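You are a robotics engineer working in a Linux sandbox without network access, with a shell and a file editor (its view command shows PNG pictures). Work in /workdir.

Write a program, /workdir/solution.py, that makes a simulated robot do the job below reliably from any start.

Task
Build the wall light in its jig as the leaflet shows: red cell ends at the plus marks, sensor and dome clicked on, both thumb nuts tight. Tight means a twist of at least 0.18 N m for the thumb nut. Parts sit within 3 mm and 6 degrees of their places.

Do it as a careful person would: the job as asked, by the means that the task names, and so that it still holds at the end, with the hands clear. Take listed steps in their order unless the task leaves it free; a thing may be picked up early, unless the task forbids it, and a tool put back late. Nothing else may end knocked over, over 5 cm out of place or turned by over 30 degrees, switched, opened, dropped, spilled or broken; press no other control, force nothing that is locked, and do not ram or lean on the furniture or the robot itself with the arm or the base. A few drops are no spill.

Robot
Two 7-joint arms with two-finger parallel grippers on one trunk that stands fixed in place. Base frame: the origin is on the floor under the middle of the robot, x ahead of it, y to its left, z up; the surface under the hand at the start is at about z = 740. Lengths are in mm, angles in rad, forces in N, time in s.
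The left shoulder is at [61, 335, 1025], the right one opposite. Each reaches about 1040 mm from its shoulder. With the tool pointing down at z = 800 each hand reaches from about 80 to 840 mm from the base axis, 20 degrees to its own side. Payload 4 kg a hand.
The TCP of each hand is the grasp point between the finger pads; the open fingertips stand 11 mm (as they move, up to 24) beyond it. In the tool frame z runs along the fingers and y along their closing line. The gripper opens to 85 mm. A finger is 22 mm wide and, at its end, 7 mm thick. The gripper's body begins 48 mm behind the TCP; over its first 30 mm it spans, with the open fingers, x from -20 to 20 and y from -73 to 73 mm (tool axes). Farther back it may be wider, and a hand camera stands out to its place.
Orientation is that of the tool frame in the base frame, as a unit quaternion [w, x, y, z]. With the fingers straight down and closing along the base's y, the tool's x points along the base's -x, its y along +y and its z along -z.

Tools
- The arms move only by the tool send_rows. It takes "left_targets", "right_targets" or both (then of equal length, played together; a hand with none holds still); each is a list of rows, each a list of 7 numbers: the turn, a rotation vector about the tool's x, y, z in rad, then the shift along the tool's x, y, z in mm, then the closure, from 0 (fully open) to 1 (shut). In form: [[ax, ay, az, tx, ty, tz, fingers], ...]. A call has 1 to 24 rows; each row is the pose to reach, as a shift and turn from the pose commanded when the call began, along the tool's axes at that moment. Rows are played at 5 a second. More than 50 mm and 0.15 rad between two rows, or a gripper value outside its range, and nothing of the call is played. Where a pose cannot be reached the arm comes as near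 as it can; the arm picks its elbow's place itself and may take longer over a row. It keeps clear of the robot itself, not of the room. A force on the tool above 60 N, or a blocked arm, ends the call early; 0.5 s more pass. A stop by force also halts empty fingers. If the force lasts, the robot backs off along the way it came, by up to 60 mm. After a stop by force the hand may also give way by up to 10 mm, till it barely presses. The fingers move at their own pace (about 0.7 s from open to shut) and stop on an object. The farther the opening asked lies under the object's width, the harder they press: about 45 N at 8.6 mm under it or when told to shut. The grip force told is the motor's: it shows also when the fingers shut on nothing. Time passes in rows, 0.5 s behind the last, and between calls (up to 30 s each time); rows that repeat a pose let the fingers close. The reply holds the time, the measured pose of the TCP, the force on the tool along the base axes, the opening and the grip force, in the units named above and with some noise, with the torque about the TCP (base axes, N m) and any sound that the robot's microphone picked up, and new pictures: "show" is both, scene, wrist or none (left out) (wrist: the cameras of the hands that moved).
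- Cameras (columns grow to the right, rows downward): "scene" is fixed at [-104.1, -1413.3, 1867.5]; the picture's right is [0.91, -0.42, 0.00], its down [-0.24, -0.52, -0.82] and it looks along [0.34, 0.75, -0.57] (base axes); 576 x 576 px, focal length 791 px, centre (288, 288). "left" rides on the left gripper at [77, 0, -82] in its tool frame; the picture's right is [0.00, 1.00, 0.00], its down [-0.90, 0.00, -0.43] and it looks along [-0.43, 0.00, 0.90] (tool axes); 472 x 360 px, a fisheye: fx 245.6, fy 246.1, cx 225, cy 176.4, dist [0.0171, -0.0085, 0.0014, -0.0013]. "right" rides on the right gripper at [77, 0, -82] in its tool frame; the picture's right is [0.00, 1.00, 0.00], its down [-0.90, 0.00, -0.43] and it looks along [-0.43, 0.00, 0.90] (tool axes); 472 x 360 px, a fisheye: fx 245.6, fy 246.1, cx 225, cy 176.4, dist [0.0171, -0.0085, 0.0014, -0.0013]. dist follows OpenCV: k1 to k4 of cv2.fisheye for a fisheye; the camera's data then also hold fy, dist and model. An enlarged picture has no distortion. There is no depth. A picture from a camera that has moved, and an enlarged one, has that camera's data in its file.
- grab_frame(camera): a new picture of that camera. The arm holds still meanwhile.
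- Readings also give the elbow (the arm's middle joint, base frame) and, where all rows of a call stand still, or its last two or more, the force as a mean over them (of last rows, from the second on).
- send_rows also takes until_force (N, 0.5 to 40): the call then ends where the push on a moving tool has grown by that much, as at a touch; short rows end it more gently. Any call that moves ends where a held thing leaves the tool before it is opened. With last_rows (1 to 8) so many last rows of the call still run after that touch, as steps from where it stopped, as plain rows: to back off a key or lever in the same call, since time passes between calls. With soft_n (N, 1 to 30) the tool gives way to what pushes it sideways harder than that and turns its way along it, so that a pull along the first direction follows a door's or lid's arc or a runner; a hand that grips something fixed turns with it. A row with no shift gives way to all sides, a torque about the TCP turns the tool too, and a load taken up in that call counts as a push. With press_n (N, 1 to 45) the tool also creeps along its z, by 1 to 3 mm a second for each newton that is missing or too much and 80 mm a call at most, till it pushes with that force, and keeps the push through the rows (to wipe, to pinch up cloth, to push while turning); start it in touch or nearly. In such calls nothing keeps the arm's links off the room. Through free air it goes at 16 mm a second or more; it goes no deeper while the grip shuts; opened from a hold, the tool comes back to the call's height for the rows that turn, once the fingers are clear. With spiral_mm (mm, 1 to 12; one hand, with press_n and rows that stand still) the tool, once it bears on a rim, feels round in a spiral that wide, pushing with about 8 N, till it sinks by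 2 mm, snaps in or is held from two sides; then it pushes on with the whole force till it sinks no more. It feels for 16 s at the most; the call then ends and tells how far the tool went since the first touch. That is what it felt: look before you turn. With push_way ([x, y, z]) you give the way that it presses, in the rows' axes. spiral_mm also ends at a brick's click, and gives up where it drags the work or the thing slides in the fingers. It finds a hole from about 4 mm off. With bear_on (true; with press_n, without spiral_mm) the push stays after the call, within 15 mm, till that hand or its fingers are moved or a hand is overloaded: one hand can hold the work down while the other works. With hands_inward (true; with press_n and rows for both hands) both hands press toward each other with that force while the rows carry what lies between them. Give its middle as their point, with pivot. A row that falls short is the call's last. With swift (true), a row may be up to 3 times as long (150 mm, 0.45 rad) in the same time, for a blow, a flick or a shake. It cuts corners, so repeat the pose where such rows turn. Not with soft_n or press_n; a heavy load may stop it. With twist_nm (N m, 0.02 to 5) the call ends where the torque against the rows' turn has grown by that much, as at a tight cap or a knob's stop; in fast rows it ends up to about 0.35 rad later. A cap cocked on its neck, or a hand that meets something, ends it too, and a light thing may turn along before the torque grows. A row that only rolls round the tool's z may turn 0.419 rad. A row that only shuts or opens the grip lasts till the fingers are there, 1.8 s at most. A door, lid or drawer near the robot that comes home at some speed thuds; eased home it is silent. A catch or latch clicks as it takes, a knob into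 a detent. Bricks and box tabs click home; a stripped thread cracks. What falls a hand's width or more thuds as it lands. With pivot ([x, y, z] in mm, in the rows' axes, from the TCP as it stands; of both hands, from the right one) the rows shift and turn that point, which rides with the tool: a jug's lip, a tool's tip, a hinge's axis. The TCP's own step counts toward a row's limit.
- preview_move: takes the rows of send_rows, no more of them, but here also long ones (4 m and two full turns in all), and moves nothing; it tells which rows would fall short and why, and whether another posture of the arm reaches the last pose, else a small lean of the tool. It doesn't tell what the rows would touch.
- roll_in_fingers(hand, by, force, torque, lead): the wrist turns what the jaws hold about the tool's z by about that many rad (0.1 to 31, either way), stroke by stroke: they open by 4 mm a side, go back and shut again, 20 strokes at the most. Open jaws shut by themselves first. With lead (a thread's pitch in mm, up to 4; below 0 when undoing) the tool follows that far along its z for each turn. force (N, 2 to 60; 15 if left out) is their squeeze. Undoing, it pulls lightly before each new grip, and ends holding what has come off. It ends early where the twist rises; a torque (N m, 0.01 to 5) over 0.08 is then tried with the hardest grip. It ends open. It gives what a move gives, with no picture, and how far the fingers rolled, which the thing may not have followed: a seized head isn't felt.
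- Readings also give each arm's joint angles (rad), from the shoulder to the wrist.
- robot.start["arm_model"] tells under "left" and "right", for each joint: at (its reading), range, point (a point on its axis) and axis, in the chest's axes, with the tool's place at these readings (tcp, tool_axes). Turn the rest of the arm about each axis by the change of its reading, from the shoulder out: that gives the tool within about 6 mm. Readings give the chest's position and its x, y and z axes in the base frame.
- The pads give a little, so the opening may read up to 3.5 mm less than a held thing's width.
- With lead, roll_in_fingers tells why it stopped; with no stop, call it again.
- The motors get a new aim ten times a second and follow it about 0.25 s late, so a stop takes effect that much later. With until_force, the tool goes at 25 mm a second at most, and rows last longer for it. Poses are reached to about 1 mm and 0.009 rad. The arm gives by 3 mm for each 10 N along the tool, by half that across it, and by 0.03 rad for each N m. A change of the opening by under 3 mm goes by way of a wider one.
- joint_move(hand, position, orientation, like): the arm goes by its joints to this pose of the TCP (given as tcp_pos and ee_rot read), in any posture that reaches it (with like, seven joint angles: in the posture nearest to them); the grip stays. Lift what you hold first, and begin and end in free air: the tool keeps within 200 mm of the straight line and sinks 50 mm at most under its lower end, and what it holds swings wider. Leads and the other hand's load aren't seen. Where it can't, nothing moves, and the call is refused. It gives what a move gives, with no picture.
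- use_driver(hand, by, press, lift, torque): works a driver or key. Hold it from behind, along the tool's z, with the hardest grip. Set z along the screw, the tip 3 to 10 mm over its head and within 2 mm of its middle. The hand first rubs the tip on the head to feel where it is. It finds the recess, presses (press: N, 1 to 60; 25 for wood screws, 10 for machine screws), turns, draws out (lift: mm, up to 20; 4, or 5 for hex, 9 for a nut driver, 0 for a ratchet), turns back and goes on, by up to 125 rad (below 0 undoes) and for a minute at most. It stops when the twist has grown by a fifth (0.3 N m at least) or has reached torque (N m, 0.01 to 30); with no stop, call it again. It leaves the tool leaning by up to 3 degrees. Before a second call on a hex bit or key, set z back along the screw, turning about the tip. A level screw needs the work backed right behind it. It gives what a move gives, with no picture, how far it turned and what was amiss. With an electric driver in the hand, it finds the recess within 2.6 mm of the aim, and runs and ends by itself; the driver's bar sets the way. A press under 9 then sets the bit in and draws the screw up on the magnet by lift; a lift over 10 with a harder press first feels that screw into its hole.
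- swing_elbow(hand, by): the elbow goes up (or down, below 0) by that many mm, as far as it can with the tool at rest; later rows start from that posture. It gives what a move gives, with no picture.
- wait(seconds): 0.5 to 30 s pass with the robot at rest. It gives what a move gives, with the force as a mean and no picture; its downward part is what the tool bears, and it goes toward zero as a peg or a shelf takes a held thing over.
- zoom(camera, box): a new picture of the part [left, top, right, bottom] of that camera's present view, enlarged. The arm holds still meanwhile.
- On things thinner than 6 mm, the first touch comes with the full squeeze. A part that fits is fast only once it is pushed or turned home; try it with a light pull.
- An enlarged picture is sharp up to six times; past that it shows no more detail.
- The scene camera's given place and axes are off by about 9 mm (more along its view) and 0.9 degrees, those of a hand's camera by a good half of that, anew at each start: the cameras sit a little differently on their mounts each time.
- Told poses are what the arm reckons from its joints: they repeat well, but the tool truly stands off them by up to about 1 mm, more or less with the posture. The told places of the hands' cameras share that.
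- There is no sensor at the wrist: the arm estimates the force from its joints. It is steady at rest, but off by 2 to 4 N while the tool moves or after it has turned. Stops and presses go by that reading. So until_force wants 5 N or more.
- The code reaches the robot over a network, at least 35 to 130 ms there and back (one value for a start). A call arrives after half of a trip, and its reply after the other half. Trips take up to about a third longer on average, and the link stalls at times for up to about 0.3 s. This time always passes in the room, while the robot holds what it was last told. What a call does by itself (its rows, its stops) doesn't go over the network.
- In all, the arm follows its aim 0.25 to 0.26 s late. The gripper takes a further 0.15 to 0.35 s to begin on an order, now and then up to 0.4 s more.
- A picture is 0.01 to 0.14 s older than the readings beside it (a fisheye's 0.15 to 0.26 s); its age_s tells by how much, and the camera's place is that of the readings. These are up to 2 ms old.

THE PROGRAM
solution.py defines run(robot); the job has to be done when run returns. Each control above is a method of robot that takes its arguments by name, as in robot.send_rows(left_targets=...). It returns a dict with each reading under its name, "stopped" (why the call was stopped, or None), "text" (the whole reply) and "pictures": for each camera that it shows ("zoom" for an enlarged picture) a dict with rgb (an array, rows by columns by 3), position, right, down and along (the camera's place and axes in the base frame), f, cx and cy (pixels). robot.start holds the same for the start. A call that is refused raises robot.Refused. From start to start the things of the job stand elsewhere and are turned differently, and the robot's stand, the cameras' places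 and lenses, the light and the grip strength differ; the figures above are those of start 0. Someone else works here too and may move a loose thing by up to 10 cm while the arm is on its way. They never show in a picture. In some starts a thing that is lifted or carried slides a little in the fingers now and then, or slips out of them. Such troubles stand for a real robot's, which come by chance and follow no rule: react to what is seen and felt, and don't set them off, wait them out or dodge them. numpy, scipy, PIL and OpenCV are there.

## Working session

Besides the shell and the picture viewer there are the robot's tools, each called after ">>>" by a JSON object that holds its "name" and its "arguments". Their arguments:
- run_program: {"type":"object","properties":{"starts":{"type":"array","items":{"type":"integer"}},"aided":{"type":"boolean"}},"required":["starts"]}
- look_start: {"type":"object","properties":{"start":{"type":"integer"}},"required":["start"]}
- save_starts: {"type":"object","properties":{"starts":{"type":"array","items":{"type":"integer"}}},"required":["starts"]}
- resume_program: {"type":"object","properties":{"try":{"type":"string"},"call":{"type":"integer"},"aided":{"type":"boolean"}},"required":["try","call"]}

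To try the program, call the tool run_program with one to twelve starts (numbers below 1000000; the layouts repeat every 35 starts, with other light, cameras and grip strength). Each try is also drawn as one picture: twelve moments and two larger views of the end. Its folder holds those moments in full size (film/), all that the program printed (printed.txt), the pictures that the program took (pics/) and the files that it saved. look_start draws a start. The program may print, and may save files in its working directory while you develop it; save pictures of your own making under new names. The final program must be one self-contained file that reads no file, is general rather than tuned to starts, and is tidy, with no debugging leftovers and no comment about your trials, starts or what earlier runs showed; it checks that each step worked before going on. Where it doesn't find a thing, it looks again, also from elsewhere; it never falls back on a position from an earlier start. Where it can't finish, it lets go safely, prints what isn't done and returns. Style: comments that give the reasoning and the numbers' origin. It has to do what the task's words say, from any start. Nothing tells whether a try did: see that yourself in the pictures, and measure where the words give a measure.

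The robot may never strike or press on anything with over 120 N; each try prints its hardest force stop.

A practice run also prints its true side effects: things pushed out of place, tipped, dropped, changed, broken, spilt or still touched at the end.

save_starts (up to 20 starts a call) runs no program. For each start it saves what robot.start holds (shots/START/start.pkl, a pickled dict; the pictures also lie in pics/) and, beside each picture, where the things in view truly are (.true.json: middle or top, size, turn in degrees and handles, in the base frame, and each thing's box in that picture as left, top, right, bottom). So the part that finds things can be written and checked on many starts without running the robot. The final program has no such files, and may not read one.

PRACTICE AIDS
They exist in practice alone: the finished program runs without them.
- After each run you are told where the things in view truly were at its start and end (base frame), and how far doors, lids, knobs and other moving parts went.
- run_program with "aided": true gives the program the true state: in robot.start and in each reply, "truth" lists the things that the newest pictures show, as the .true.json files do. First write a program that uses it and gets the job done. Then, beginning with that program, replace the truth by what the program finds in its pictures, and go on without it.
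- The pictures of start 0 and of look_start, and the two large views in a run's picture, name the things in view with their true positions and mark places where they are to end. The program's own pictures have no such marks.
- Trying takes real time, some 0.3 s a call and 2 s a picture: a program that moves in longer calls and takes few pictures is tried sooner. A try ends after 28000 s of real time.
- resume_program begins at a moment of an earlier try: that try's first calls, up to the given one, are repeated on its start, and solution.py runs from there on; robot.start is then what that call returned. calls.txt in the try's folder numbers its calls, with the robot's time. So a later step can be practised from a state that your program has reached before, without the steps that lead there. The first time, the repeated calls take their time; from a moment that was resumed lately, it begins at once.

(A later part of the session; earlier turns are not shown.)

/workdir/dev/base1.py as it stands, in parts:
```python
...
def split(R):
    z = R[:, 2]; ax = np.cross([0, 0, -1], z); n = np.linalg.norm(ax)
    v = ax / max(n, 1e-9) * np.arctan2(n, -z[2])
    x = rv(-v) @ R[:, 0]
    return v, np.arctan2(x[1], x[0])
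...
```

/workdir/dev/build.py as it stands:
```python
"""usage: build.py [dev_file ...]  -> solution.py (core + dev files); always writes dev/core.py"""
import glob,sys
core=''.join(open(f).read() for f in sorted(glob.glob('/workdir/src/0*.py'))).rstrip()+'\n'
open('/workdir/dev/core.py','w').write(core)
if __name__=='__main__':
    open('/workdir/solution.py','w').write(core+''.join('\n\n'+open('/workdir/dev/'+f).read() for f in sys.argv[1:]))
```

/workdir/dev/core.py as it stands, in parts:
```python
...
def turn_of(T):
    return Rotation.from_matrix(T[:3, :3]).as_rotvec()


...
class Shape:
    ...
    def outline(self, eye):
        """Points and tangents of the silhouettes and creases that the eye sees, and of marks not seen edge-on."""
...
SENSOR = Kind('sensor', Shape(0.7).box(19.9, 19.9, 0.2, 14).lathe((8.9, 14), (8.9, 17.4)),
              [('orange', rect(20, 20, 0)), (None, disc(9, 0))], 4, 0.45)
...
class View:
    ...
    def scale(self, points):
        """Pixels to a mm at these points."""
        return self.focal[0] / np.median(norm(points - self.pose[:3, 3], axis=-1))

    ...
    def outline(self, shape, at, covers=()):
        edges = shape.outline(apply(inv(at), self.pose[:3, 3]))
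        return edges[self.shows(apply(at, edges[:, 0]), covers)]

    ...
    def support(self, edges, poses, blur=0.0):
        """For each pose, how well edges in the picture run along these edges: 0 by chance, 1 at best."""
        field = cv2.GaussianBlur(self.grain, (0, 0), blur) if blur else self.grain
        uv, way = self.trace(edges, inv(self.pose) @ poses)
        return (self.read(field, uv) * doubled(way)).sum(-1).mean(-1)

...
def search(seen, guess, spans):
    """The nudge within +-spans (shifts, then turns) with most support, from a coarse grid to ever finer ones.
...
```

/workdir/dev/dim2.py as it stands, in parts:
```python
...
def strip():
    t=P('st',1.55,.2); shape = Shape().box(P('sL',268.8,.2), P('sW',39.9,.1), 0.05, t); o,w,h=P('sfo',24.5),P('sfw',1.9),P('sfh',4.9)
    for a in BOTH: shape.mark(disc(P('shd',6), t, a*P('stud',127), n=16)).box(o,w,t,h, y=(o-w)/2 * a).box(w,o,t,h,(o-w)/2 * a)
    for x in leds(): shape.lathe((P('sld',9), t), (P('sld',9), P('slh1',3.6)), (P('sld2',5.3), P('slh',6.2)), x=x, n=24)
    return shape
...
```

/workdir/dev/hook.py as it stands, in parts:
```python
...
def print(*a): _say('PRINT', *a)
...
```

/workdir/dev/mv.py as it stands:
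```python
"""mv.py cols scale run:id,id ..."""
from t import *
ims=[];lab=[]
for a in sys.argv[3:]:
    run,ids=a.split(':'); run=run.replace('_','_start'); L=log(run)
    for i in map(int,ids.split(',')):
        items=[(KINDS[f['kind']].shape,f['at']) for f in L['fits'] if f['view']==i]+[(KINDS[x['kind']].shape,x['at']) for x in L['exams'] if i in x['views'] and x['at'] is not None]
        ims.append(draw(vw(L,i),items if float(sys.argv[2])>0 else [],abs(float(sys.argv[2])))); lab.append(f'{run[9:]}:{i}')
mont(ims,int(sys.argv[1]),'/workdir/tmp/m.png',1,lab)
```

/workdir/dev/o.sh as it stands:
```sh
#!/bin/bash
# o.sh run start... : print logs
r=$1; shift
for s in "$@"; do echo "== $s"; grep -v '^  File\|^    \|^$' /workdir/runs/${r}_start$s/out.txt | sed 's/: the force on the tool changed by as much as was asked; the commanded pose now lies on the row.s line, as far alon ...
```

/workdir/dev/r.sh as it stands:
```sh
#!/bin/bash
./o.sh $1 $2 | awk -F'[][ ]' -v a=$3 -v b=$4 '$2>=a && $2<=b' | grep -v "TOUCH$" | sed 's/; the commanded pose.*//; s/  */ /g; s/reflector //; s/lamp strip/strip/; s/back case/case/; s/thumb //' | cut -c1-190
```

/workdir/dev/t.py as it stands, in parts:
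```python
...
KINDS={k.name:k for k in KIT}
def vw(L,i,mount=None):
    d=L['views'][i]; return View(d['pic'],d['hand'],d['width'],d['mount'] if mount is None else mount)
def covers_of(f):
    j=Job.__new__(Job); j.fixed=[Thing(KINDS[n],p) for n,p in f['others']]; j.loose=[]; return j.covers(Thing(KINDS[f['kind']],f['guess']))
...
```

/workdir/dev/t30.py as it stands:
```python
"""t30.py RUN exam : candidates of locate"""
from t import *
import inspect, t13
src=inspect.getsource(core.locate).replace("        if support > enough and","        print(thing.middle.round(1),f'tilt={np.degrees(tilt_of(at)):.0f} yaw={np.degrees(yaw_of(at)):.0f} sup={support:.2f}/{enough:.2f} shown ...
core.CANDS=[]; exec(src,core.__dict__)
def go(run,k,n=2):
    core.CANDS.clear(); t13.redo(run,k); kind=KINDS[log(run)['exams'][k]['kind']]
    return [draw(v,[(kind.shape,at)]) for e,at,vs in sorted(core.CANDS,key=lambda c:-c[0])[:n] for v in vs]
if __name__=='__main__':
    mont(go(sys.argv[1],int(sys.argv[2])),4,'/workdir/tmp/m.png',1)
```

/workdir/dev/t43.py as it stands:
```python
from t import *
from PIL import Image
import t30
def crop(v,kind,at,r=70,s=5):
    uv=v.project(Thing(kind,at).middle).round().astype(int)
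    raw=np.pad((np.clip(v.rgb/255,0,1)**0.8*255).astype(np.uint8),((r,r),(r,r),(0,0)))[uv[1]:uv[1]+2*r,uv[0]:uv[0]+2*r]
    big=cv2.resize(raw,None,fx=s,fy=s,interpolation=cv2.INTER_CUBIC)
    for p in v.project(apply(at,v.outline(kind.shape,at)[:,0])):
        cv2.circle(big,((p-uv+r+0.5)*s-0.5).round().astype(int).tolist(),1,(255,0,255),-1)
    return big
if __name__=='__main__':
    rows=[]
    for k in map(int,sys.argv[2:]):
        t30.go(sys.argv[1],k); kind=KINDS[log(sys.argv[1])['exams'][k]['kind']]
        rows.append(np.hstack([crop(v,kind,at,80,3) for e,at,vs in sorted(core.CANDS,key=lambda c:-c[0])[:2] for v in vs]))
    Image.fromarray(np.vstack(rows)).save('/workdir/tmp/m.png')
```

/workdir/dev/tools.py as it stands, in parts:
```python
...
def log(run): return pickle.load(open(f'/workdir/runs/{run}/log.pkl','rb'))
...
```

```bash
cd /workdir/dev; cat ../src/06_plan.py; ./r.sh 050 102 57 104 | cut -c1-140 | grep -v "send_rows\|elbow"; ./r.sh 050 102 286 297 | cut -c1-140 | grep -v "send_rows\|elbow"; ./r.sh 050 111 219 258 | cut -c1-140 | grep -v "send_rows\|elbow"
```

```text
# ---------------------------------------------------------------------------------- choosing a grip

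HOVER = 55  # a part is looked at from so far above the gripping pose
LEAN = 0.6  # with more lean than this the hand's camera would come down on the bench


@functools.cache
def hand_points(width):
    """Points on the fingers, and on the underside of the body, the camera and the box across from it."""
    inner, tip = width / 2, tip_reach(width)
    sections = [(0, 11, 7), (4, 11, 7), (8, 11, 13), (14, 11, 13), (22, 11, 13), (30, 11, 14), (37, 19.5, 22), (45, 19.5, 31)]
    fingers = [(x, side * (inner + y), tip - back) for back, half, thick in sections for side in BOTH
               for x in np.linspace(-half, half, 7) for y in np.linspace(0, thick, 4)]
    body = [(x, y, -48) for x in np.linspace(-20, 20, 5) for y in np.linspace(-1, 1, 13) * max(62, inner + 31)]
    body += [(side * x, y, -64) for side in BOTH for x in range(35, 105, 11) for y in range(-24, 25, 12)]
    return np.array(fingers), np.array(body, float)


class Relief:
    """The heights of things round a spot, to tell how near a hand comes to them. `room` tells for points
    how far they are from the leaflet and the walls."""

    def __init__(self, things, spot, half, table, room):
        self.chart, self.table, self.room = Chart(spot[:2] - half, spot[:2] + half, 1), table, room
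        self.heights = {0: np.full(self.chart.size, table, np.float32)}
        solids = [apply(thing.pose, solid[2]) for thing in things for solid in thing.kind.shape.solids]
        for corners in sorted(solids, key=lambda corners: corners[:, 2].max()):
            self.chart.fill(self.heights[0], corners, corners[:, 2].max())

    def clearance(self, points, margin):
        """How far each point is above all that lies within a margin of it."""
        if margin not in self.heights:
            ring = cv2.getStructuringElement(cv2.MORPH_ELLIPSE, (2 * margin + 1,) * 2)
            self.heights[margin] = cv2.dilate(self.heights[0], ring)
        return points[..., 2] - self.chart.read(self.heights[margin], points)

    def crowding(self, hand, width):
        """0 with room to spare, a few when it gets tight, 30 or more where the hand would hit something."""
        fingers, body = (apply(hand, points) for points in hand_points(round(width)))
        fingers[:, 2] = np.maximum(fingers[:, 2], self.table)  # they may touch the mat
        depths = np.array([max(-self.clearance(fingers, margin).min(), 0) for margin in (0, 2, 6)])
        return (ramp(depths, 0, 1.5) @ (30, 3, 1) + depths[0] + 0.1 * depths[1]
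                + 40 * (self.clearance(body, 6).min() < 5)
                + 40 * ramp(self.room(np.r_[fingers, body]).min(), 8, -25) ** 2)


def alike(kind, at):
    """The poses in which a thing looks the same."""
    count = kind.ways or 24
    return [at @ flat(yaw=2 * np.pi * k / count) for k in range(count)]


def nearest_alike(kind, at, other):
    yaw = yaw_of(inv(at) @ other)
    return at @ flat(yaw=yaw - wrap(yaw, 2 * np.pi / kind.ways) if kind.ways else yaw)


class Hold(typing.NamedTuple):
    """One way to hold a part."""
    cost: float
    grip: Grip
    held: np.ndarray  # the part's pose in the tool frame
    proper: bool  # whether the part can be seated this way


@functools.cache
def holds(kind):
    """The ways to hold a part, the plainest first."""
    usual, found = GRIPS[kind], []

    def add(grip, cost, yaw, pitch, roll=0, spot=(0, 0), aside=0, beyond=None):
        at = flat(*spot, grip.middle, yaw) @ pose(turn=(0, pitch, 0)) @ pose(turn=(roll, 0, 0)) @ DOWN
        # Leaning lowers a corner of a fingertip, so the hand rises by as much.
        drop = 10 * abs(at[2, 0]) + (grip.width / 2 + 4) * abs(at[2, 1])
        beyond = (grip.middle - grip.tips - drop) / -at[2, 2] if beyond is None else beyond
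        proper = grip in (usual, SOCKET) and abs(pitch) <= (0.01 if kind is NUT else LEAN)  # a nut turns about the tool's z
        hand = at @ flat(aside, 0, beyond - tip_reach(grip.width))
        body = apply(hand, hand_points(round(grip.width))[1])
        if not ((body > kind.corners.min(0) - 3) & (body < kind.corners.max(0) + 3)).all(1).any():
            found.append(Hold(cost, grip, inv(hand), proper))
    for yaw in {CASE: (0, np.pi), CELL: (0, np.pi), BOARD: (0, np.pi / 2)}.get(kind, (0,)):
        for pitch in np.linspace(-LEAN, LEAN, 13):
            cost = 8 * abs(pitch) + 12 * pitch ** 2
            for slide, roll in itertools.product({0, usual.slide, -usual.slide}, set(np.linspace(-1, 1, 7) * usual.roll)):
                add(usual, cost + 2 * bool(slide) + 40 * abs(roll), yaw, pitch, roll, (slide, 0))
            for side in BOTH:
                if kind is CASE:
                    add(STUD_BLOCK, cost + 10, yaw + np.pi / 2, pitch, spot=(side * STUDS[0], 0))
                if kind is STRIP:
                    add(SOCKET, cost + 8 + 2 * side, (1 + side) * np.pi / 4, pitch)
                if kind is LENS and side * pitch < -0.25:  # fingers that lean over the far edge keep it from tipping
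                    add(RAKE, cost + 5, np.pi / 2, pitch, spot=(0, 33 * side))
            if kind in (CELL, LENS):  # with the very tips, where a finger would stand on the jig's plate
                add(usual._replace(tips=6.5), cost + 8, yaw, pitch)
        if kind.radius < 40:  # from the side or from below, for a part that has tipped over
            for pitch, side, aside, beyond in itertools.product(np.arange(0.65, 2.7, 0.1), BOTH, (0, 6, -6), (6, 3.5, 1)):
                add(usual, 9 + 10 * pitch + abs(aside) / 6 - beyond / 2, yaw, side * pitch, aside=aside, beyond=beyond)
        if not kind.ways:  # straight from below, to be handed over
            add(usual, 12, yaw, np.pi, beyond=4)
        if kind is LENS:  # by its middle cone, if it is upside down
            add(RAKE, 25, yaw, np.pi, beyond=-3)
        for (roll, grip), side in itertools.product(TURNED.get(kind, {}).items(), BOTH):
            add(grip, 12, yaw, 0, roll, (side * grip.slide, 0), beyond=grip.tips - grip.middle)
    return sorted(found, key=lambda hold: hold.cost)


def rolled_over(held):
    """Whether a part is held from straight below, or by its top and bottom: then it takes both hands to right it."""
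    return max(held[2, 2], abs(held[1, 2])) > 0.99


class Plan(typing.NamedTuple):
    cost: float
    arm: Arm
    hand: np.ndarray  # the tool's pose at the grip
    opening: float
    hold: Hold


def turning(arm, start, goal):
    """A small cost for turning the hand, which takes time."""
    first, last = (arm.bearing(at) + arm.twist(at) for at in (start, goal))
    return 0.3 * abs(last - first)


def plan_setting(arm, kind, held, width, start, seats, relief):
    """(cost, the tool's pose) to set down a part held this way. Of a tipped part, as far upright as the lean allows."""
    options = []
    for at in seats:
        hand = at @ inv(held)
        lean, yaw = lean_and_yaw(hand)
        if norm(lean) > LEAN + 0.04 and kind.radius < 40:
            hand = hand_pose((0, 0, 0), yaw, LEAN * unit(lean))
            points = apply(hand, np.r_[apply(held, kind.corners), hand_points(round(width + 5))[0]])
            hand[:3, 3] = at[:3, 3] - (*(hand @ held)[:2, 3], points[:, 2].min())
        cost = arm.strain(raised(hand, GRIPS[kind].entry + 20))
        if cost < np.inf:
            cost += relief.crowding(hand, width + 5) + turning(arm, start, hand)
        options.append((cost, hand))
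    return min(options, key=lambda option: option[0])


def plan_grip(arms, thing, around, seats, at_seat, stop_over):
    """The easiest way to take a thing such that the same hand can set it on a seat, or None.
    For a stop-over on the mat, any grip will do."""
    kind, best = thing.kind, None
    for hold in holds(kind):
        if best and hold.cost > best.cost:
            break
        for arm in arms if hold.proper or stop_over else ():
            if arm.sign * hold.held[1, 2] < -0.9:  # its top would face away from the other hand
                continue
            options, width = [], hold.grip.width
            for at in alike(kind, thing.pose):
                hand = at @ inv(hold.held)
                strain = max(arm.strain(hand), arm.strain(raised(hand, HOVER)))
                if strain < np.inf and apply(hand, hand_points(round(width))[0])[:, 2].min() > around.table - 1.5:
                    options += [(strain + turning(arm, arm.pose, hand) + around.crowding(hand, width + spare) + 8 / spare,
                                 hand, width + spare) for spare in (18, 10, 6)]
            if options:
                cost, hand, opening = min(options, key=lambda option: option[0])
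                cost += hold.cost + (0 if rolled_over(hold.held) else plan_setting(arm, kind, hold.held, width, hand, seats, at_seat)[0])
                if cost < (best.cost if best else np.inf):
                    best = Plan(cost, arm, hand, opening, hold)
    return best


def cheapest_way(points, cost, start, end):
    """The way from one of these points to another, through neighbours, with the least summed cost."""
    a, b = cKDTree(points).query_pairs(32, output_type='ndarray').T
    graph = sparse.coo_matrix(((norm(points[a] - points[b], axis=1) + 0.1) * (cost[a] + cost[b]), (a, b)), (len(points),) * 2)
    following, way = sparse.csgraph.dijkstra(graph, False, end, True)[1], [start]
    while way[-1] != end:
        way.append(following[way[-1]])
    return points[way]


def plan_way(arm, goal, z, extent, room, step, turn, toll=lambda spots: 0):
    """Poses at height z, at most `step` and `turn` apart, that lead to above the goal. All that moves (`extent`,
    in the tool frame) keeps off the leaflet and the walls, also as it turns; `toll` is a cost for passing over a spot."""
    angle, turned = arm.turning_to(goal)
    ends = np.array([arm.aim[:3, 3], goal[:3, 3]]) * (1, 1, 0)
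    spots = np.r_[ends, Chart(ends.min(0) - 200, ends.max(0) + 200, 14).points(0).reshape(-1, 3)]
    layers = int(angle / 0.2) + 1  # the turn is a third axis of the grid
    hands = [turned((0, 0, z), k / layers) for k in range(layers + 1)]
    free = np.array([room(spots[:, None] + apply(hand, extent)).min(1) for hand in hands])
    stretch = np.array([arm.stretch(spots + z * UP, hand[:3, 2]) for hand in hands])
    points = (spots + 14 * np.arange(layers + 1)[:, None, None] * UP).reshape(-1, 3)
    cost = (1 + toll(spots) + np.minimum(6 * stretch, 50) + 3 * ramp(free, 50, 20) + 100 * ramp(free, 20, -60)).ravel()
    way = cheapest_way(points, cost, 0, layers * len(spots) + 1) / (1, 1, 14 * layers)
    moves = abs(np.diff(way, axis=0))
    rows = np.r_[0, np.cumsum(np.maximum(norm(moves[:, :2], axis=1) / step, angle * moves[:, 2] / turn) + 1e-3)]
    samples = [np.interp(np.linspace(0, rows[-1], int(rows[-1]) + 2), rows, values) for values in way.T]
    return np.array([turned((x, y, z), share) for x, y, share in zip(*samples)])


def hull_points(points):
    """Some points that stand for all these, seen from along z: the outermost one in each square of 25 mm."""
    points = points[np.argsort(-norm(points[:, :2], axis=1))]
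    return points[np.unique(points[:, :2] // 25, axis=0, return_index=True)[1]]


def plan_travel(arm, goal, height, room):
    """Swift poses for an empty hand: up to a height, across, and down. Swift rows cut corners unless repeated."""
    first, last = (raised(at, max(height - at[2, 3], 0)) for at in (arm.aim, goal))
    extent, across = hull_points(hand_points(85)[1]), arm.line(first, last, 60, 0.3)
    free = room(apply(np.array([first] + across), extent)).min(1)
    if free.min() < min(free[0], free[-1], 20) - 5:
        across = list(plan_way(arm, last, last[2, 3] / 2 + first[2, 3] / 2, extent, room, 45, 0.3))
    return plumb(arm.aim, first[2, 3]) + [first] + across + [last] + plumb(last, goal[2, 3]) + [goal]


def plan_carry(arm, goal, relief):
    """Poses that take the load to above the goal. It stays low, and a small one over the bare mat as long
    as it can, so that it comes to no harm and does none if it slips."""
    kind = arm.load.kind
    extent = np.concatenate([apply(arm.held, np.r_[kind.corners, kind.shape.edges[::4, 0]]), *hand_points(round(arm.width))])
    hands = plan_way(arm, goal, relief.table + 45, hull_points(extent), relief.room, 26, 0.14,
                     lambda spots: 5 * (kind.radius < 100) * ramp(relief.clearance(spots + relief.table * UP, 25), 0, -40))
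    swept = apply(hands, extent)
    # 23 mm clears every small part, even one that has been moved since it was seen.
    rises = np.maximum(9 - relief.clearance(swept, 14), relief.table + 23 - swept[..., 2]).max(1)
    rises = ndimage.grey_dilation(rises, structure=[-90, -60, -30, 0, 0, 0, -30, -60, -90], mode='nearest')
    return plumb(arm.aim, hands[0, 2, 3] + rises[0]) + [raised(hand, rise) for hand, rise in zip(hands, rises)]


== 102
[58 100] reg v27 err=[-0.1 -0.4 0.6] 3 m=0.55
[58 100] carrier d=[-0. -0.02 0. ] [0 0 0] m=0.53
[58 100] fit#20 v27 cell m=0.68 d=[ 0.14 -0.01 0.23] [0 0 5] z=750.0
[58 100] SEAT cell shows=True sits=True off=[0.14 0.01 0.23] [0 0 5]
[58 100] STEP 4 cell
[59 103] PICK cell [473. 311. 753.] tilt=0 left cost=6.0 open=36 lean=[ 0. -0. 0.] yaw=87
[60 103] fit#21 v28 cell m=0.73 d=[-0.47 -1. 1.16] [ 0 2 -13] z=745.2
[61 107] lowered err=[ 0.3 0.1 -0.9] [ 0 1 -2] F=[-0.2 0. -0.3]
[62 112] PRINT Trying again: the fingers closed to 24 mm where the cell was.
[70 124] EXAMINE#0 v31 cell [472. 310. 749.] -> [472.7 310.4 754.3] tilt=1 m=1.17 cpu=3
[70 124] STEP 4 cell
[75 134] PICK cell [473. 310. 754.] tilt=1 left cost=6.3 open=36 lean=[-0. -0. 0.] yaw=-90
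[76 134] fit#22 v32 cell m=0.73 d=[ 0. 0.11 -0.54] [ 0 -11 7] z=744.7
[77 138] lowered err=[-0.1 0.2 -0.4] [ 2 -4 2] F=[0.8 0.9 1.6]
[78 143] PRINT Trying again: the fingers closed to 23 mm where the cell was.
[86 154] EXAMINE#1 v35 cell [474. 311. 749.] -> [473.7 310.5 754.5] tilt=0 m=1.17 cpu=3
[86 154] STEP 4 cell
[87 161] PICK cell [474. 311. 755.] tilt=0 left cost=6.4 open=36 lean=[-0. 17. 0.] yaw=-90
[88 161] fit#23 v36 cell m=0.75 d=[ 0.33 0.28 -0.94] [0 0 1] z=744.4
[89 164] lowered err=[ 0.4 -0.3 -0.4] [ 2 4 -3] F=[-0.7 -0.9 1.1]
[90 170] PRINT Trying again: the fingers closed to 23 mm where the cell was.
[98 181] EXAMINE#2 v39 cell [474. 311. 749.] -> [474. 310.1 754.4] tilt=0 m=1.14 cpu=3
[98 181] STEP 4 cell
[100 190] PICK cell [474. 310. 754.] tilt=0 left cost=6.4 open=36 lean=[ -0. -17. 0.] yaw=-90
[101 190] fit#24 v40 cell m=0.69 d=[ 0.21 0.19 -0.47] [0 5 1] z=744.8
[102 194] lowered err=[-0.3 0.1 -0.6] [-6 0 -1] F=[-0.9 0.1 0.5]
[104 195] fit#25 v41 cell m=0.67 d=[-0.18 0.09 -0.3 ] [0 0 0] z=744.5
[104 195] gripped w=18.0 dheld=[ 0.34 0.06 -0.91] [-1 5 1] F=[-0.3 1.2 2.2]
[289 685] PICK nut [777. 367. 748.] tilt=0 left cost=3.9 open=43 lean=[-0. -0. 0.] yaw=-15
[290 685] fit#96 v102 nut m=0.54 d=[-0.78 -0.78 0.62] [0 0 0] z=740.6
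[291 688] lowered err=[-1.3 -0.6 0. ] [-1 -4 -3] F=[-0.3 1.8 0.4]
[293 690] fit#97 v103 nut m=0.27 d=[0.66 0.22 0.8 ] [-9 1 0] z=740.8
[293 690] gripped w=25.5 dheld=[0.98 0.2 0.16] [-9 5 3] F=[-0.3 1.9 0.5]
[296 697] fit#98 v104 nut m=0.04 d=[ 0.01 0.02 -0.11] [0 0 0] z=829.1
[296 697] fit#99 v104 nut m=0.17 d=[-8.91 -0.27 3.36] [ 7 -208 0] z=832.6
[296 697] PRINT Trying again: the nut does not show in the hand as it should.
[296 697] PUTDOWN [420. 0. 740.]
[219 389] fit#76 v78 lens m=0.76 d=[ 0.1 0. -0.14] [-1 -1 0] z=808.8
[219 389] fit#77 v78 lens m=0.77 d=[ 0.14 -0.14 -0.12] [-19 -1 0] z=808.8
[219 389] hold d=[ 0.2 0.01 -0. ] [-1 -1 0]
[219 389] reg v79 err=[0.9 0.9 0. ] 2 m=0.50
[219 389] carrier d=[0.08 0.28 0. ] [0 0 2] m=0.60
[221 394] lowered err=[-0.1 -0.2 0.9] [ 4 2 -3] F=[-0.1 -0.7 3.6]
[221 394] INSERT lens ok=True calls=2
[224 396] reg v80 err=[ 1. 1.1 -0.1] 1 m=0.65
[224 396] carrier d=[-0.01 0.02 0. ] [0 0 0] m=0.79
[224 396] fit#78 v80 lens m=0.56 d=[-0.23 0.02 0.17] [ 2 4 -1] z=780.6
[224 396] SEAT lens shows=True sits=True off=[-0.25 0.04 0.17] [ 2 4 -1]
[224 396] STEP 15 hood
[225 399] PICK hood [ 608. -127. 760.] tilt=0 right cost=0.8 open=72 lean=[-0. -0. 0.] yaw=88
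[226 399] fit#79 v81 hood m=0.74 d=[ 0.61 -0.46 -0.41] [ 0 0 -1] z=739.6
[227 399] fit#80 v81 hood m=0.74 d=[-0.11 -0.13 0.07] [0 0 1] z=739.5
[228 402] lowered err=[ 0. -0.2 -0. ] [1 2 1] F=[0.8 1.3 1.4]
[230 404] fit#81 v83 hood m=0.70 d=[-0.42 -0. 0.05] [-1 -2 0] z=740.1
[230 404] gripped w=54.1 dheld=[-0.29 -0.08 -0.07] [-3 -1 -1] F=[1.4 0.3 1.6]
[233 407] fit#82 v84 hood m=0.71 d=[ 0.1 0.02 -0. ] [ 0 -1 0] z=827.8
[233 407] fit#83 v84 hood m=0.72 d=[ 0.12 -0.09 -0.06] [-3 -3 1] z=827.7
[233 407] hold d=[0.1 0.02 0. ] [ 0 -1 0]
[233 407] reg v85 err=[0.7 1.1 0. ] 2 m=0.48
[233 407] carrier d=[0.03 0.19 0. ] [ 0 0 -1] m=0.58
[235 413] lowered err=[0. 0.5 0.2] [ 1 -1 -2] F=[-1. 0.9 3.2]
[235 413] INSERT hood ok=True calls=2
[238 415] reg v86 err=[ 0.4 -1.7 -0. ] -0 m=0.60
[238 415] carrier d=[0. 0. 0.] [0 0 0] m=0.00
[238 415] fit#84 v86 hood m=0.73 d=[ 2.86 -0.25 -0.55] [2 1 1] z=757.3
[238 415] SEAT hood shows=True sits=False off=[ 2.86 -0.25 -0.55] [2 1 1]
[238 415] STEP 15 hood
[240 423] PICK hood [533. 42. 778.] tilt=0 left cost=0.8 open=72 lean=[-0. -0. 0.] yaw=-90
[241 423] fit#85 v87 hood m=0.70 d=[1.99 1.09 1.35] [0 0 1] z=758.6
[242 423] fit#86 v87 hood m=0.70 d=[-0.5 -0.29 0.3 ] [ 0 -1 1] z=758.6
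[243 426] lowered err=[-0.3 -0.2 -1.1] [0 0 0] F=[-0.9 1.4 0.6]
[245 428] fit#87 v89 hood m=0.61 d=[1.09 0.03 0.84] [ 1 -2 1] z=758.1
[245 428] gripped w=54.1 dheld=[0.26 0.04 0.88] [ 1 -3 1] F=[-1. 1.3 0.1]
[248 431] fit#88 v90 hood m=0.62 d=[ 0.86 -0.02 1.04] [0 0 0] z=828.6
[248 431] fit#89 v90 hood m=0.63 d=[0.9 0.08 1.16] [ 3 1 -1] z=828.7
[248 431] hold d=[ 0.26 -0.01 0.24] [0 0 0]
[248 431] reg v91 err=[ 1.4 -0. -0.2] 3 m=0.49
[248 431] carrier d=[-0.12 -0.22 0. ] [0 0 0] m=0.56
[250 437] lowered err=[ 0.1 0.3 -0.2] [ 1 0 -1] F=[-0.7 0.2 2.8]
[250 437] INSERT hood ok=True calls=2
[253 440] reg v92 err=[0.6 0.2 0. ] 1 m=0.67
[253 440] carrier d=[0. 0. 0.] [0 0 0] m=0.00
[253 440] fit#90 v92 hood m=0.68 d=[0.65 0.17 0.01] [-3 -3 -1] z=757.8
[253 440] SEAT hood shows=True sits=True off=[0.65 0.17 0.01] [-3 -3 -1]
[253 440] STEP 16 dome
[255 447] PICK dome [ 679. -357. 749.] tilt=0 right cost=1.8 open=44 lean=[-0. -0. 0.] yaw=15
[256 447] fit#91 v93 dome m=0.85 d=[ 1.04 -0.39 0.12] [0 0 0] z=740.1
[257 450] lowered err=[ 0. 0.2 -0.2] [-4 -1 3] F=[ 0.9 -0.7 -0.3]
```

```bash
cd /workdir/dev; python mv.py 4 1 050_102:28,36,103,104 050_111:86,92 050_101:40,42
```

```text
(no output)
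```

View /workdir/tmp/m.png

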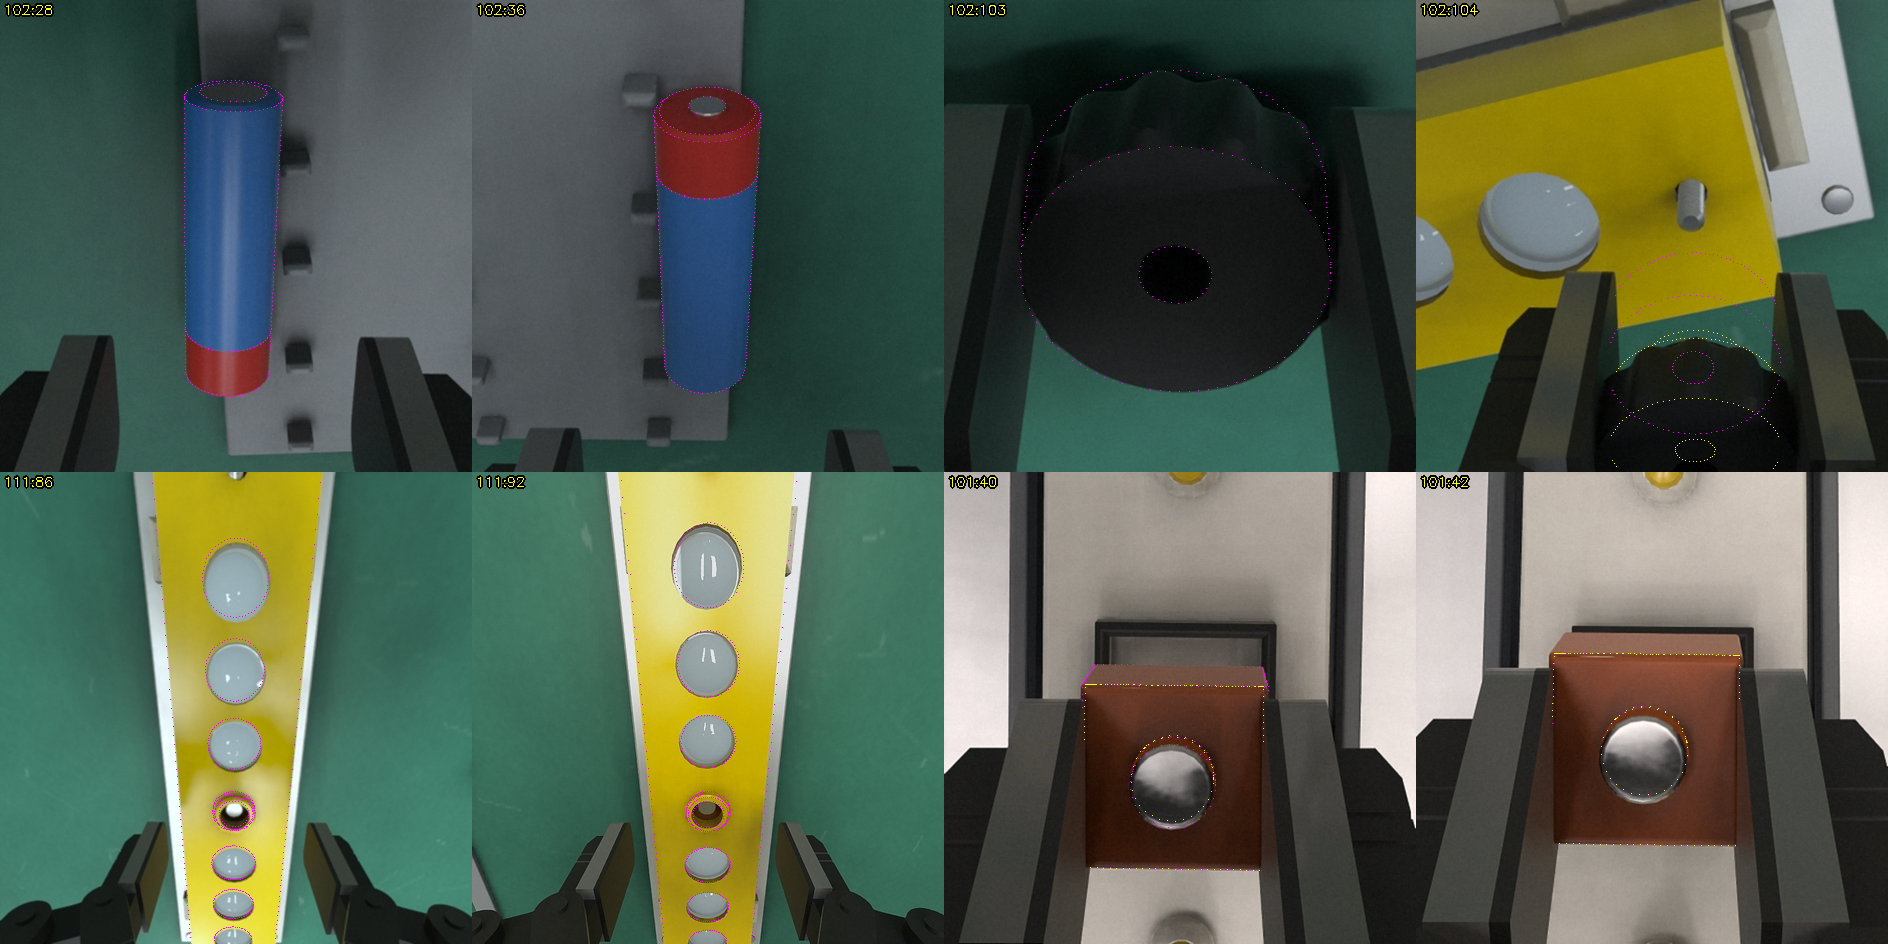

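```bash
cd /workdir/dev; cat > t44.py <<'E'
import re,glob,collections,numpy as np,sys
np.set_printoptions(suppress=True,precision=2,linewidth=200)
S=collections.defaultdict(list); G=collections.defaultdict(list)
for f in sum((glob.glob(f'/workdir/runs/{p}_start*/out.txt') for p in sys.argv[1:]),[]):
    low=[]
    for l in open(f):
        m=re.search(r'SEAT (.*) shows=True sits=(\w+) off=\[(.*?)\] \[(.*?)\]',l)
        if m:
            v=np.array((m[3]+' '+m[4]).split(),float)
            if m[2]=='True': S[m[1]].append(v)
            else: print(f.split('/')[-2],l.strip())
        if 'carrier d' in l: low=[]
        m=re.search(r'lowered err=\[(.*?)\]',l)
        if m: low.append(float(m[1].split()[2]))
        m=re.search(r'INSERT (.*) ok',l)
        if m: G[m[1]].append(low)
for k,v in S.items():
    v=np.array(v); print(f'{k:14}',len(v),'min',v.min(0),'max',v.max(0))
for k,v in G.items():
    last=np.array([x[-1] for x in v if len(x)==1] or [0]); print(k,len(v),'single:',last.min(),last.mean().round(2),last.max(),[x[:6] for x in v if len(x)>1+('nut' in k)])
E
python t44.py 050 046 031 '04[1-5]' '03[2-9]' | cut -c1-900
```

```text
050_start111 [238 415] SEAT hood shows=True sits=False off=[ 2.86 -0.25 -0.55] [2 1 1]
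031_start3 [337 624] SEAT lens shows=True sits=False off=[-0.19 -2.64 -0.54] [-4  1  1]
back case      28 min [ -0.52  -0.39  -0.24 -10.    -5.    -4.  ] max [ 0.66  0.63  1.07  3.   10.    4.  ]
driver board   44 min [ -0.98  -0.55  -0.99 -12.   -13.   -11.  ] max [ 0.75  0.6   0.51 15.    8.   10.  ]
cell           105 min [ -0.7   -0.53  -0.3    0.    -8.   -12.  ] max [0.74 0.78 0.41 0.   7.   7.  ]
lamp strip     26 min [-1.15 -0.52 -0.33 -4.   -1.   -1.  ] max [1.18 0.55 0.4  4.   6.   5.  ]
sensor         25 min [ -0.3   -0.77   0.3  -11.   -30.    -9.  ] max [ 0.31  0.09  1.01 13.   19.   11.  ]
reflector cup  227 min [-0.78 -0.64 -0.7  -8.   -9.    0.  ] max [ 1.36  0.59  0.93  7.   11.    0.  ]
lens           73 min [ -0.9   -1.77  -0.84 -18.   -23.   -15.  ] max [ 1.47  1.91  0.88 23.   10.    9.  ]
hood           22 min [-0.39 -0.89 -0.59 -5.   -4.   -4.  ] max [1.13 0.97 0.19 4.   6.   3.  ]
dome           19 min [ 0.02 -0.3  -0.06 -6.   -7.    0.  ] max [0.82 0.39 1.2  1.   1.   0.  ]
thumb nut      36 min [ -1.06  -0.86  -0.54  -7.   -17.     0.  ] max [ 0.84  0.81  0.88 13.    7.    0.  ]
back case 28 single: -0.1 0.23 1.0 [[4.2, 3.8, 0.1], [7.9, 0.2], [6.0, 3.9, 0.2]]
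driver board 28 single: -0.4 0.11 1.1 []
cell 81 single: -0.6 0.42 1.3 [[1.9, 2.2, 1.9, 1.7], [1.8, 2.1, 2.0, 1.8, 2.1, 2.4], [16.3, 15.7, 15.2, 2.7, 2.6, 2.8]]
lamp strip 26 single: -0.1 0.14 0.4 [[11.1, 10.6, 0.8], [21.6, 0.0], [10.4, 0.3], [10.5, 2.6, 1.5], [21.1, 0.3], [11.2, 4.6, 4.3]]
sensor 37 single: -1.1 0.48 1.2 [[-2.2, -1.8, -1.6, -1.8, -1.8, -1.9], [-1.1, -1.7, -1.8, -0.8, -2.0, 1.0], [4.0, 4.0, 4.0, 3.8, 4.0, 3.7], [3.8, 3.5, 3.7, 3.8, 4.9, 4.0], [2.5, 2.5, 2.4, 2.7, 2.3, 2.7], [2.4, 2.6, 2.5, 3.0, 3.1, 3.0], [3.6, 3.7, 3.5, 3.7, 3.6, 3.5], [3.3, 3.3, 3.6, 4.6, 4.4, 3.7], [1.1, 1.1, 0.8, 1.4, 1.1, 1.2], [3.9, 3.9, 3.7, 4.9, 3.8, 4.3], [3.9, 3.8, 3.8, 3.7, 3.8, 3.9], [3.8, 3.7, 3.8, 4.9, 4.7, 3.8]]
reflector cup 145 single: -0.4 0.36 1.3 []
lens 53 single: -0.6 0.51 1.1 [[6.3, 6.6, 6.8, 6.3, 6.7, 6.5], [6.4, 6.4, 7.0, 6.2, 7.1, 6.4]]
hood 24 single: -0.2 0.19 1.3 [[15.2, 15.1, 0.0], [3.2, 3.3, 3.0, 3.1, 3.1, 3.0], [12.9, 0.4], [13.6, -0.1]]
dome 23 single: -1.1 -0.44 0.7 [[0.9, 0.9, 0.9, 1.0, 1.0, 0.6], [0.7, 0.6, 0.5, 2.6, 0.7, 0.5], [0.5, 0.7, 0.8, 2.8, 0.6, 0.8], [3.1, 2.8, 2.7, 2.8, 2.5, 2.6], [-1.1, -0.8, -0.8, -0.6, -1.0, -0.4]]
thumb nut 36 single: 4.7 5.03 5.4 [[10.9, 10.5, 3.5, 3.4], [12.1, 11.4, 4.2, 4.1], [9.7, 10.4, 3.7, 3.7], [10.9, 10.7, 3.2, 3.1]]
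```

```bash
cd /workdir/dev; grep -l "INSERT dome ok=False" ../runs/0[345]*/out.txt; grep -c "INSERT sensor ok=False" ../runs/0[345]*/out.txt | grep -v ":0"; cat > t45.py <<'E'
"""check_hold pairs: kept vs slid with edge counts"""
from t import *
import glob,os
for pat in sys.argv[1:]:
  for d in sorted(glob.glob(f'/workdir/runs/{pat}')):
    if not os.path.exists(d+'/log.pkl'): continue
    run=d.split('/')[-1]; L=log(run); F=L['fits']
    for i,(a,b) in enumerate(zip(F,F[1:])):
        if a['view']==b['view'] and a['kind']==b['kind'] and np.allclose(a['guess'],b['guess']):
            if norm((a['at']-b['at'])[:3,3])<1 and norm(turn_of(inv(a['at'])@b['at']))<0.03: continue
            v=vw(L,a['view']); k=KINDS[a['kind']]; r=[]
            for f in (a,b):
                e=v.outline(k.shape,f['at'],covers_of(f)); r+=[v.support(e,f['at'][None])[0] if len(e) else 0,len(e)]
            if r[2]>r[0]+0.07:
                dd=inv(a['at'])@b['at']; print(run,a['view'],a['kind'],f'kept {r[0]:.2f} {r[1]} slid {r[2]:.2f} {r[3]} -> {r[2]*r[3]/max(r[1],r[3]):.2f}',dd[:3,3].round(1),np.degrees(turn_of(dd)).round(), r[2]>r[0]+.1, r[2]*r[3]/max(r[1],r[3])>r[0]+.1,flush=True)
E
python t45.py '050*' '046*'
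```

```text
../runs/046_start39/out.txt
../runs/050_start100/out.txt
../runs/046_start48/out.txt:10
../runs/050_start101/out.txt:2
050_start100 40 sensor kept 0.32 169 slid 0.59 174 -> 0.59 [-0.6  0.1 -3.9] [-0. -3.  0.] True True
050_start100 88 dome kept 0.54 130 slid 0.61 118 -> 0.56 [0.8 0.1 0.7] [-1. -2. -0.] False False
050_start101 18 driver board kept 0.55 251 slid 0.63 253 -> 0.63 [ 0.   0.  -0.6] [ 0. -4. -0.] False False
050_start101 40 sensor kept 0.58 185 slid 0.71 195 -> 0.71 [-3.2  0.1 -3.1] [-0. 10.  0.] True True
050_start101 98 dome kept 0.58 132 slid 0.75 126 -> 0.72 [0.5 0.4 0.9] [ 3. -0. -0.] True True
050_start102 18 driver board kept 0.17 254 slid 0.48 296 -> 0.48 [-0.2  0.1 -1.2] [-1.  3.  0.] True True
050_start102 100 thumb nut kept 0.27 312 slid 0.63 309 -> 0.62 [ 0.5 -0.5  0.5] [-4. -0. -0.] True True
050_start102 104 thumb nut kept 0.04 250 slid 0.18 192 -> 0.14 [-8.9 -0.3  3.5] [  0. -12.   0.] True False
050_start103 18 driver board kept 0.47 244 slid 0.58 244 -> 0.58 [-0.1 -0.  -0.6] [ 0. -4. -0.] True True
050_start103 48 reflector cup kept 0.49 198 slid 0.70 199 -> 0.70 [-0.   0.2  0. ] [ 2.  0. -0.] True True
050_start103 68 lens kept 0.66 206 slid 0.75 207 -> 0.75 [ 0.  -0.3 -0. ] [-2.  0.  0.] False False
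050_start104 28 cell kept 0.56 246 slid 0.65 240 -> 0.64 [ 0.7 -0.  -0.8] [-0. -1. -0.] False False
050_start104 35 cell kept 0.47 237 slid 0.60 234 -> 0.59 [ 2.6  0.2 -2.6] [ 0. -4. -0.] True True
050_start104 87 lens kept 0.72 205 slid 0.81 204 -> 0.80 [-0.1 -0.3 -0.3] [-2.  0. -0.] False False
050_start106 68 lens kept 0.65 207 slid 0.75 206 -> 0.75 [-0.6 -0.3 -0.1] [-2. -0.  0.] True True
050_start107 94 thumb nut kept 0.38 312 slid 0.54 312 -> 0.54 [ 1.  -0.3  1.2] [-1. -0. -0.] True True
050_start108 83 lens kept 0.61 222 slid 0.77 204 -> 0.71 [-0.  -0.3  0.3] [-2.  0.  0.] True True
050_start108 88 lens kept 0.75 206 slid 0.86 206 -> 0.86 [-0.  -0.3  0. ] [-2.  0.  0.] True True
050_start108 112 dome kept 0.63 130 slid 0.71 129 -> 0.70 [ 0.1 -0.2  0. ] [-2. -1. -0.] False False
050_start108 116 thumb nut kept 0.44 312 slid 0.57 305 -> 0.56 [-0.3 -0.5 -0.1] [-2.  1. -0.] True True
050_start111 35 cell kept 0.52 278 slid 0.71 279 -> 0.71 [2.2 0.2 1.3] [-0. -3.  0.] True True
046_start35 106 lens kept 0.76 206 slid 0.84 206 -> 0.84 [-0.   0.2  0. ] [ 2.  0. -0.] False False
046_start39 130 dome kept 0.49 129 slid 0.57 131 -> 0.57 [-0.1 -0.3 -0.8] [-1. -3. -0.] False False
046_start39 131 dome kept 0.44 129 slid 0.57 137 -> 0.57 [-0.6 -0.4 -2.6] [-1. -5. -0.] True True
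046_start39 149 thumb nut kept 0.45 312 slid 0.53 312 -> 0.53 [0.8 0.2 0.8] [ 1. -1.  0.] False False
046_start42 63 sensor kept 0.50 165 slid 0.58 170 -> 0.58 [-0.6 -0.  -1.8] [ 0. -1. -0.] False False
046_start42 96 lens kept 0.68 207 slid 0.78 207 -> 0.78 [-0.  -0.3 -0.2] [-2. -0.  0.] False False
046_start42 112 dome kept 0.55 124 slid 0.63 129 -> 0.63 [-0.6 -0.2 -0.9] [-1.  0.  0.] False False
046_start48 61 sensor kept 0.39 196 slid 0.53 178 -> 0.48 [ 2.1 -0.2  2. ] [ 0. -6. -0.] True False
046_start48 67 sensor kept 0.31 192 slid 0.44 184 -> 0.43 [ 0.9 -0.3  1.1] [-0. -0. -0.] True True
046_start48 68 sensor kept 0.43 183 slid 0.50 210 -> 0.50 [1.  0.2 0.6] [-0. -6.  0.] False False
046_start48 73 sensor kept 0.30 155 slid 0.49 172 -> 0.49 [2.  0.1 2.2] [ 1. -6. -0.] True True
046_start48 79 sensor kept 0.37 155 slid 0.46 156 -> 0.46 [0.6 0.3 0.8] [ 0. -0.  0.] False False
046_start48 80 sensor kept 0.33 155 slid 0.51 171 -> 0.51 [2.1 0.3 2.1] [ 0. -6.  0.] True True
046_start48 85 sensor kept 0.29 158 slid 0.53 181 -> 0.53 [ 2.2 -0.1  2.3] [-0. -6. -0.] True True
046_start53 31 driver board kept 0.43 250 slid 0.55 284 -> 0.55 [ 0.2 -0.  -0.7] [-1. -4.  0.] True True
046_start53 149 thumb nut kept 0.37 290 slid 0.61 289 -> 0.61 [0.8 0.6 0.9] [ 3.  0. -0.] True True
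046_start66 102 dome kept 0.53 136 slid 0.66 133 -> 0.65 [ 0.1 -0.3 -0. ] [-2. -1. -0.] True True
```

```bash
cd /workdir/dev; cat > t46.py <<'E'
from t import *
from t43 import crop
from PIL import Image
ims=[]
for run,ids in (('050_start101',(34,35,44,32)),('050_start100',None)):
    L=log(run); F=L['fits']
    ids=ids or [i for i,f in enumerate(F) if f['kind']=='sensor'][:5]
    for i in ids[:4] if run.endswith('1') else [ids[0],ids[1],ids[3],ids[4]]:
        v=vw(L,F[i]['view']); r=int(17*v.scale(F[i]['at'][:3,3]))
        ims.append(cv2.resize(crop(v,SENSOR,F[i]['at'],r,4),(480,480),interpolation=cv2.INTER_AREA))
Image.fromarray(np.vstack([np.hstack(ims[:4]),np.hstack(ims[4:])])).save('/workdir/tmp/m.png')
E
python t46.py; ./r.sh 046 39 330 470 | grep -E "dome|hold|lowered" | cut -c1-120 | head -50
```

```text
[332 599] hold d=[0. 0.01 0. ] [0 1 0]
[334 605] lowered err=[0. 0.3 0.4] [-3 1 -3] F=[-1.5 1.4 3.4]
[337 608] STEP 16 dome
[338 611] PICK dome [ 566. -245. 749.] tilt=0 right cost=1.4 open=44 lean=[-0. -0. 0.] yaw=-90
[339 611] fit#103 v122 dome m=0.83 d=[-0.95 0.31 0.34] [0 0 0] z=740.3
[340 614] lowered err=[-0.4 0. -0.1] [3 0 3] F=[-0.4 1.5 1.5]
[342 616] fit#104 v123 dome m=0.48 d=[-0.18 -0.04 0.48] [1 0 0] z=740.5
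[344 620] FAULT dome 8/16 [ 505. -122. 763.] empty
[352 629] EXAMINE#6 v126 dome [ 508. -173. 749.] -> [ 507.5 -174.5 749.1] tilt=13 m=0.87 cpu=1
[352 629] STEP 16 dome
[353 633] PICK dome [ 507. -175. 749.] tilt=13 right cost=2.6 open=44 lean=[-0. -6. 0.] yaw=-40
[354 633] fit#105 v127 dome m=0.33 d=[ 0.62 -0.22 0.54] [-4 -2 -2] z=740.3
[355 637] lowered err=[-0.2 -0.3 -0.1] [ 2 -3 3] F=[2. 0.9 1. ]
[357 638] fit#106 v128 dome m=0.34 d=[-0.45 0.14 -0.55] [-1 0 0] z=739.8
[359 642] fit#107 v129 dome m=0.42 d=[-0.22 -0.04 -0.52] [0 0 0] z=818.5
[359 642] fit#108 v129 dome m=0.50 d=[-0.47 -0.23 -1.41] [-19 -22 0] z=817.6
[359 642] hold d=[ 0.08 -0.04 -0. ] [0 0 0]
[361 645] lowered err=[-0.2 -0.1 3.1] [5 2 0] F=[-0.9 0.9 2.5]
[363 648] lowered err=[0.9 0.6 2.8] [ 7 -3 3] F=[-0.1 -1.5 0.5]
[365 650] lowered err=[1.5 0.5 2.7] [1 3 0] F=[-1.1 -0.3 2.2]
[367 653] lowered err=[0.5 0.3 2.8] [1 3 0] F=[ 0.6 -1.9 2.7]
[369 655] lowered err=[1.2 0.2 2.5] [2 0 0] F=[-0.2 0.4 0. ]
[371 658] lowered err=[1.3 0.6 2.6] [4 0 1] F=[-1.7 -1. 1.4]
[373 660] lowered err=[1.7 1. 2.6] [ 6 -3 1] F=[-1.1 -0.8 2.9]
[375 663] lowered err=[0.6 0.6 2.9] [ 6 -1 1] F=[-0.9 -0.9 2.5]
[377 664] fit#109 v130 dome m=0.49 d=[-0.2 0.02 -0.29] [0 0 0] z=815.0
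[377 664] fit#110 v130 dome m=0.57 d=[-0.31 -0.26 -1.09] [-23 -44 0] z=814.2
[377 664] hold d=[-0.03 0.01 -0. ] [0 0 0]
[377 664] INSERT dome ok=False calls=18
[379 666] fit#111 v131 dome m=0.44 d=[-0.19 0.06 -0.3 ] [0 0 0] z=817.6
[379 666] fit#112 v131 dome m=0.56 d=[-0.81 -0.38 -2.89] [-16 -81 0] z=815.0
[379 666] hold d=[-0.81 -0.38 -2.89] [-16 -81 -1]
[381 670] lowered err=[ 0.3 -0.4 -1.1] [-1 -1 4] F=[-4.1 1.5 5.5]
[383 673] lowered err=[ 1. -0.6 -0.8] [-3 1 3] F=[-4.9 0.1 5.7]
[385 676] lowered err=[ 1.1 -0.1 -0.8] [-4 -3 1] F=[-0.9 -1.2 6.2]
[387 678] lowered err=[-0.5 -0. -0.6] [6 3 4] F=[-4.9 -1. 6.2]
[389 681] lowered err=[ 0.2 -0.8 -1. ] [ 5 -1 4] F=[-2.1 -0.8 5.3]
[391 683] lowered err=[ 0.1 0.9 -0.4] [4 1 4] F=[0.1 0.7 3.5]
[393 685] lowered err=[ 0.5 0.6 -1.1] [ 5 -3 3] F=[-1. -1.7 5.7]
[395 688] lowered err=[-0.9 -0.1 -0.9] [2 4 4] F=[-5.6 -2.5 7.7]
[397 689] fit#113 v132 dome m=0.51 d=[0.38 0.11 0.94] [0 0 0] z=816.5
[397 689] fit#114 v132 dome m=0.57 d=[0.71 0.03 1.41] [-19 -2 0] z=816.9
[397 689] hold d=[-0.18 0.14 0.13] [0 0 0]
[397 689] INSERT dome ok=False calls=18
[397 689] PRINT Trying again: the dome does not go into its seat.
[399 695] lowered err=[-0.2 0.2 -0.8] [3 1 6] F=[-1.7 -0.7 0. ]
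[401 697] STEP 16 dome
[401 697] STEP 16 dome
[402 700] PICK dome [470. -0. 749.] tilt=0 right cost=1.8 open=44 lean=[-0. -0. 0.] yaw=-30
[403 700] fit#115 v133 dome m=0.82 d=[1.2 0.39 0.01] [0 0 0] z=740.0
```

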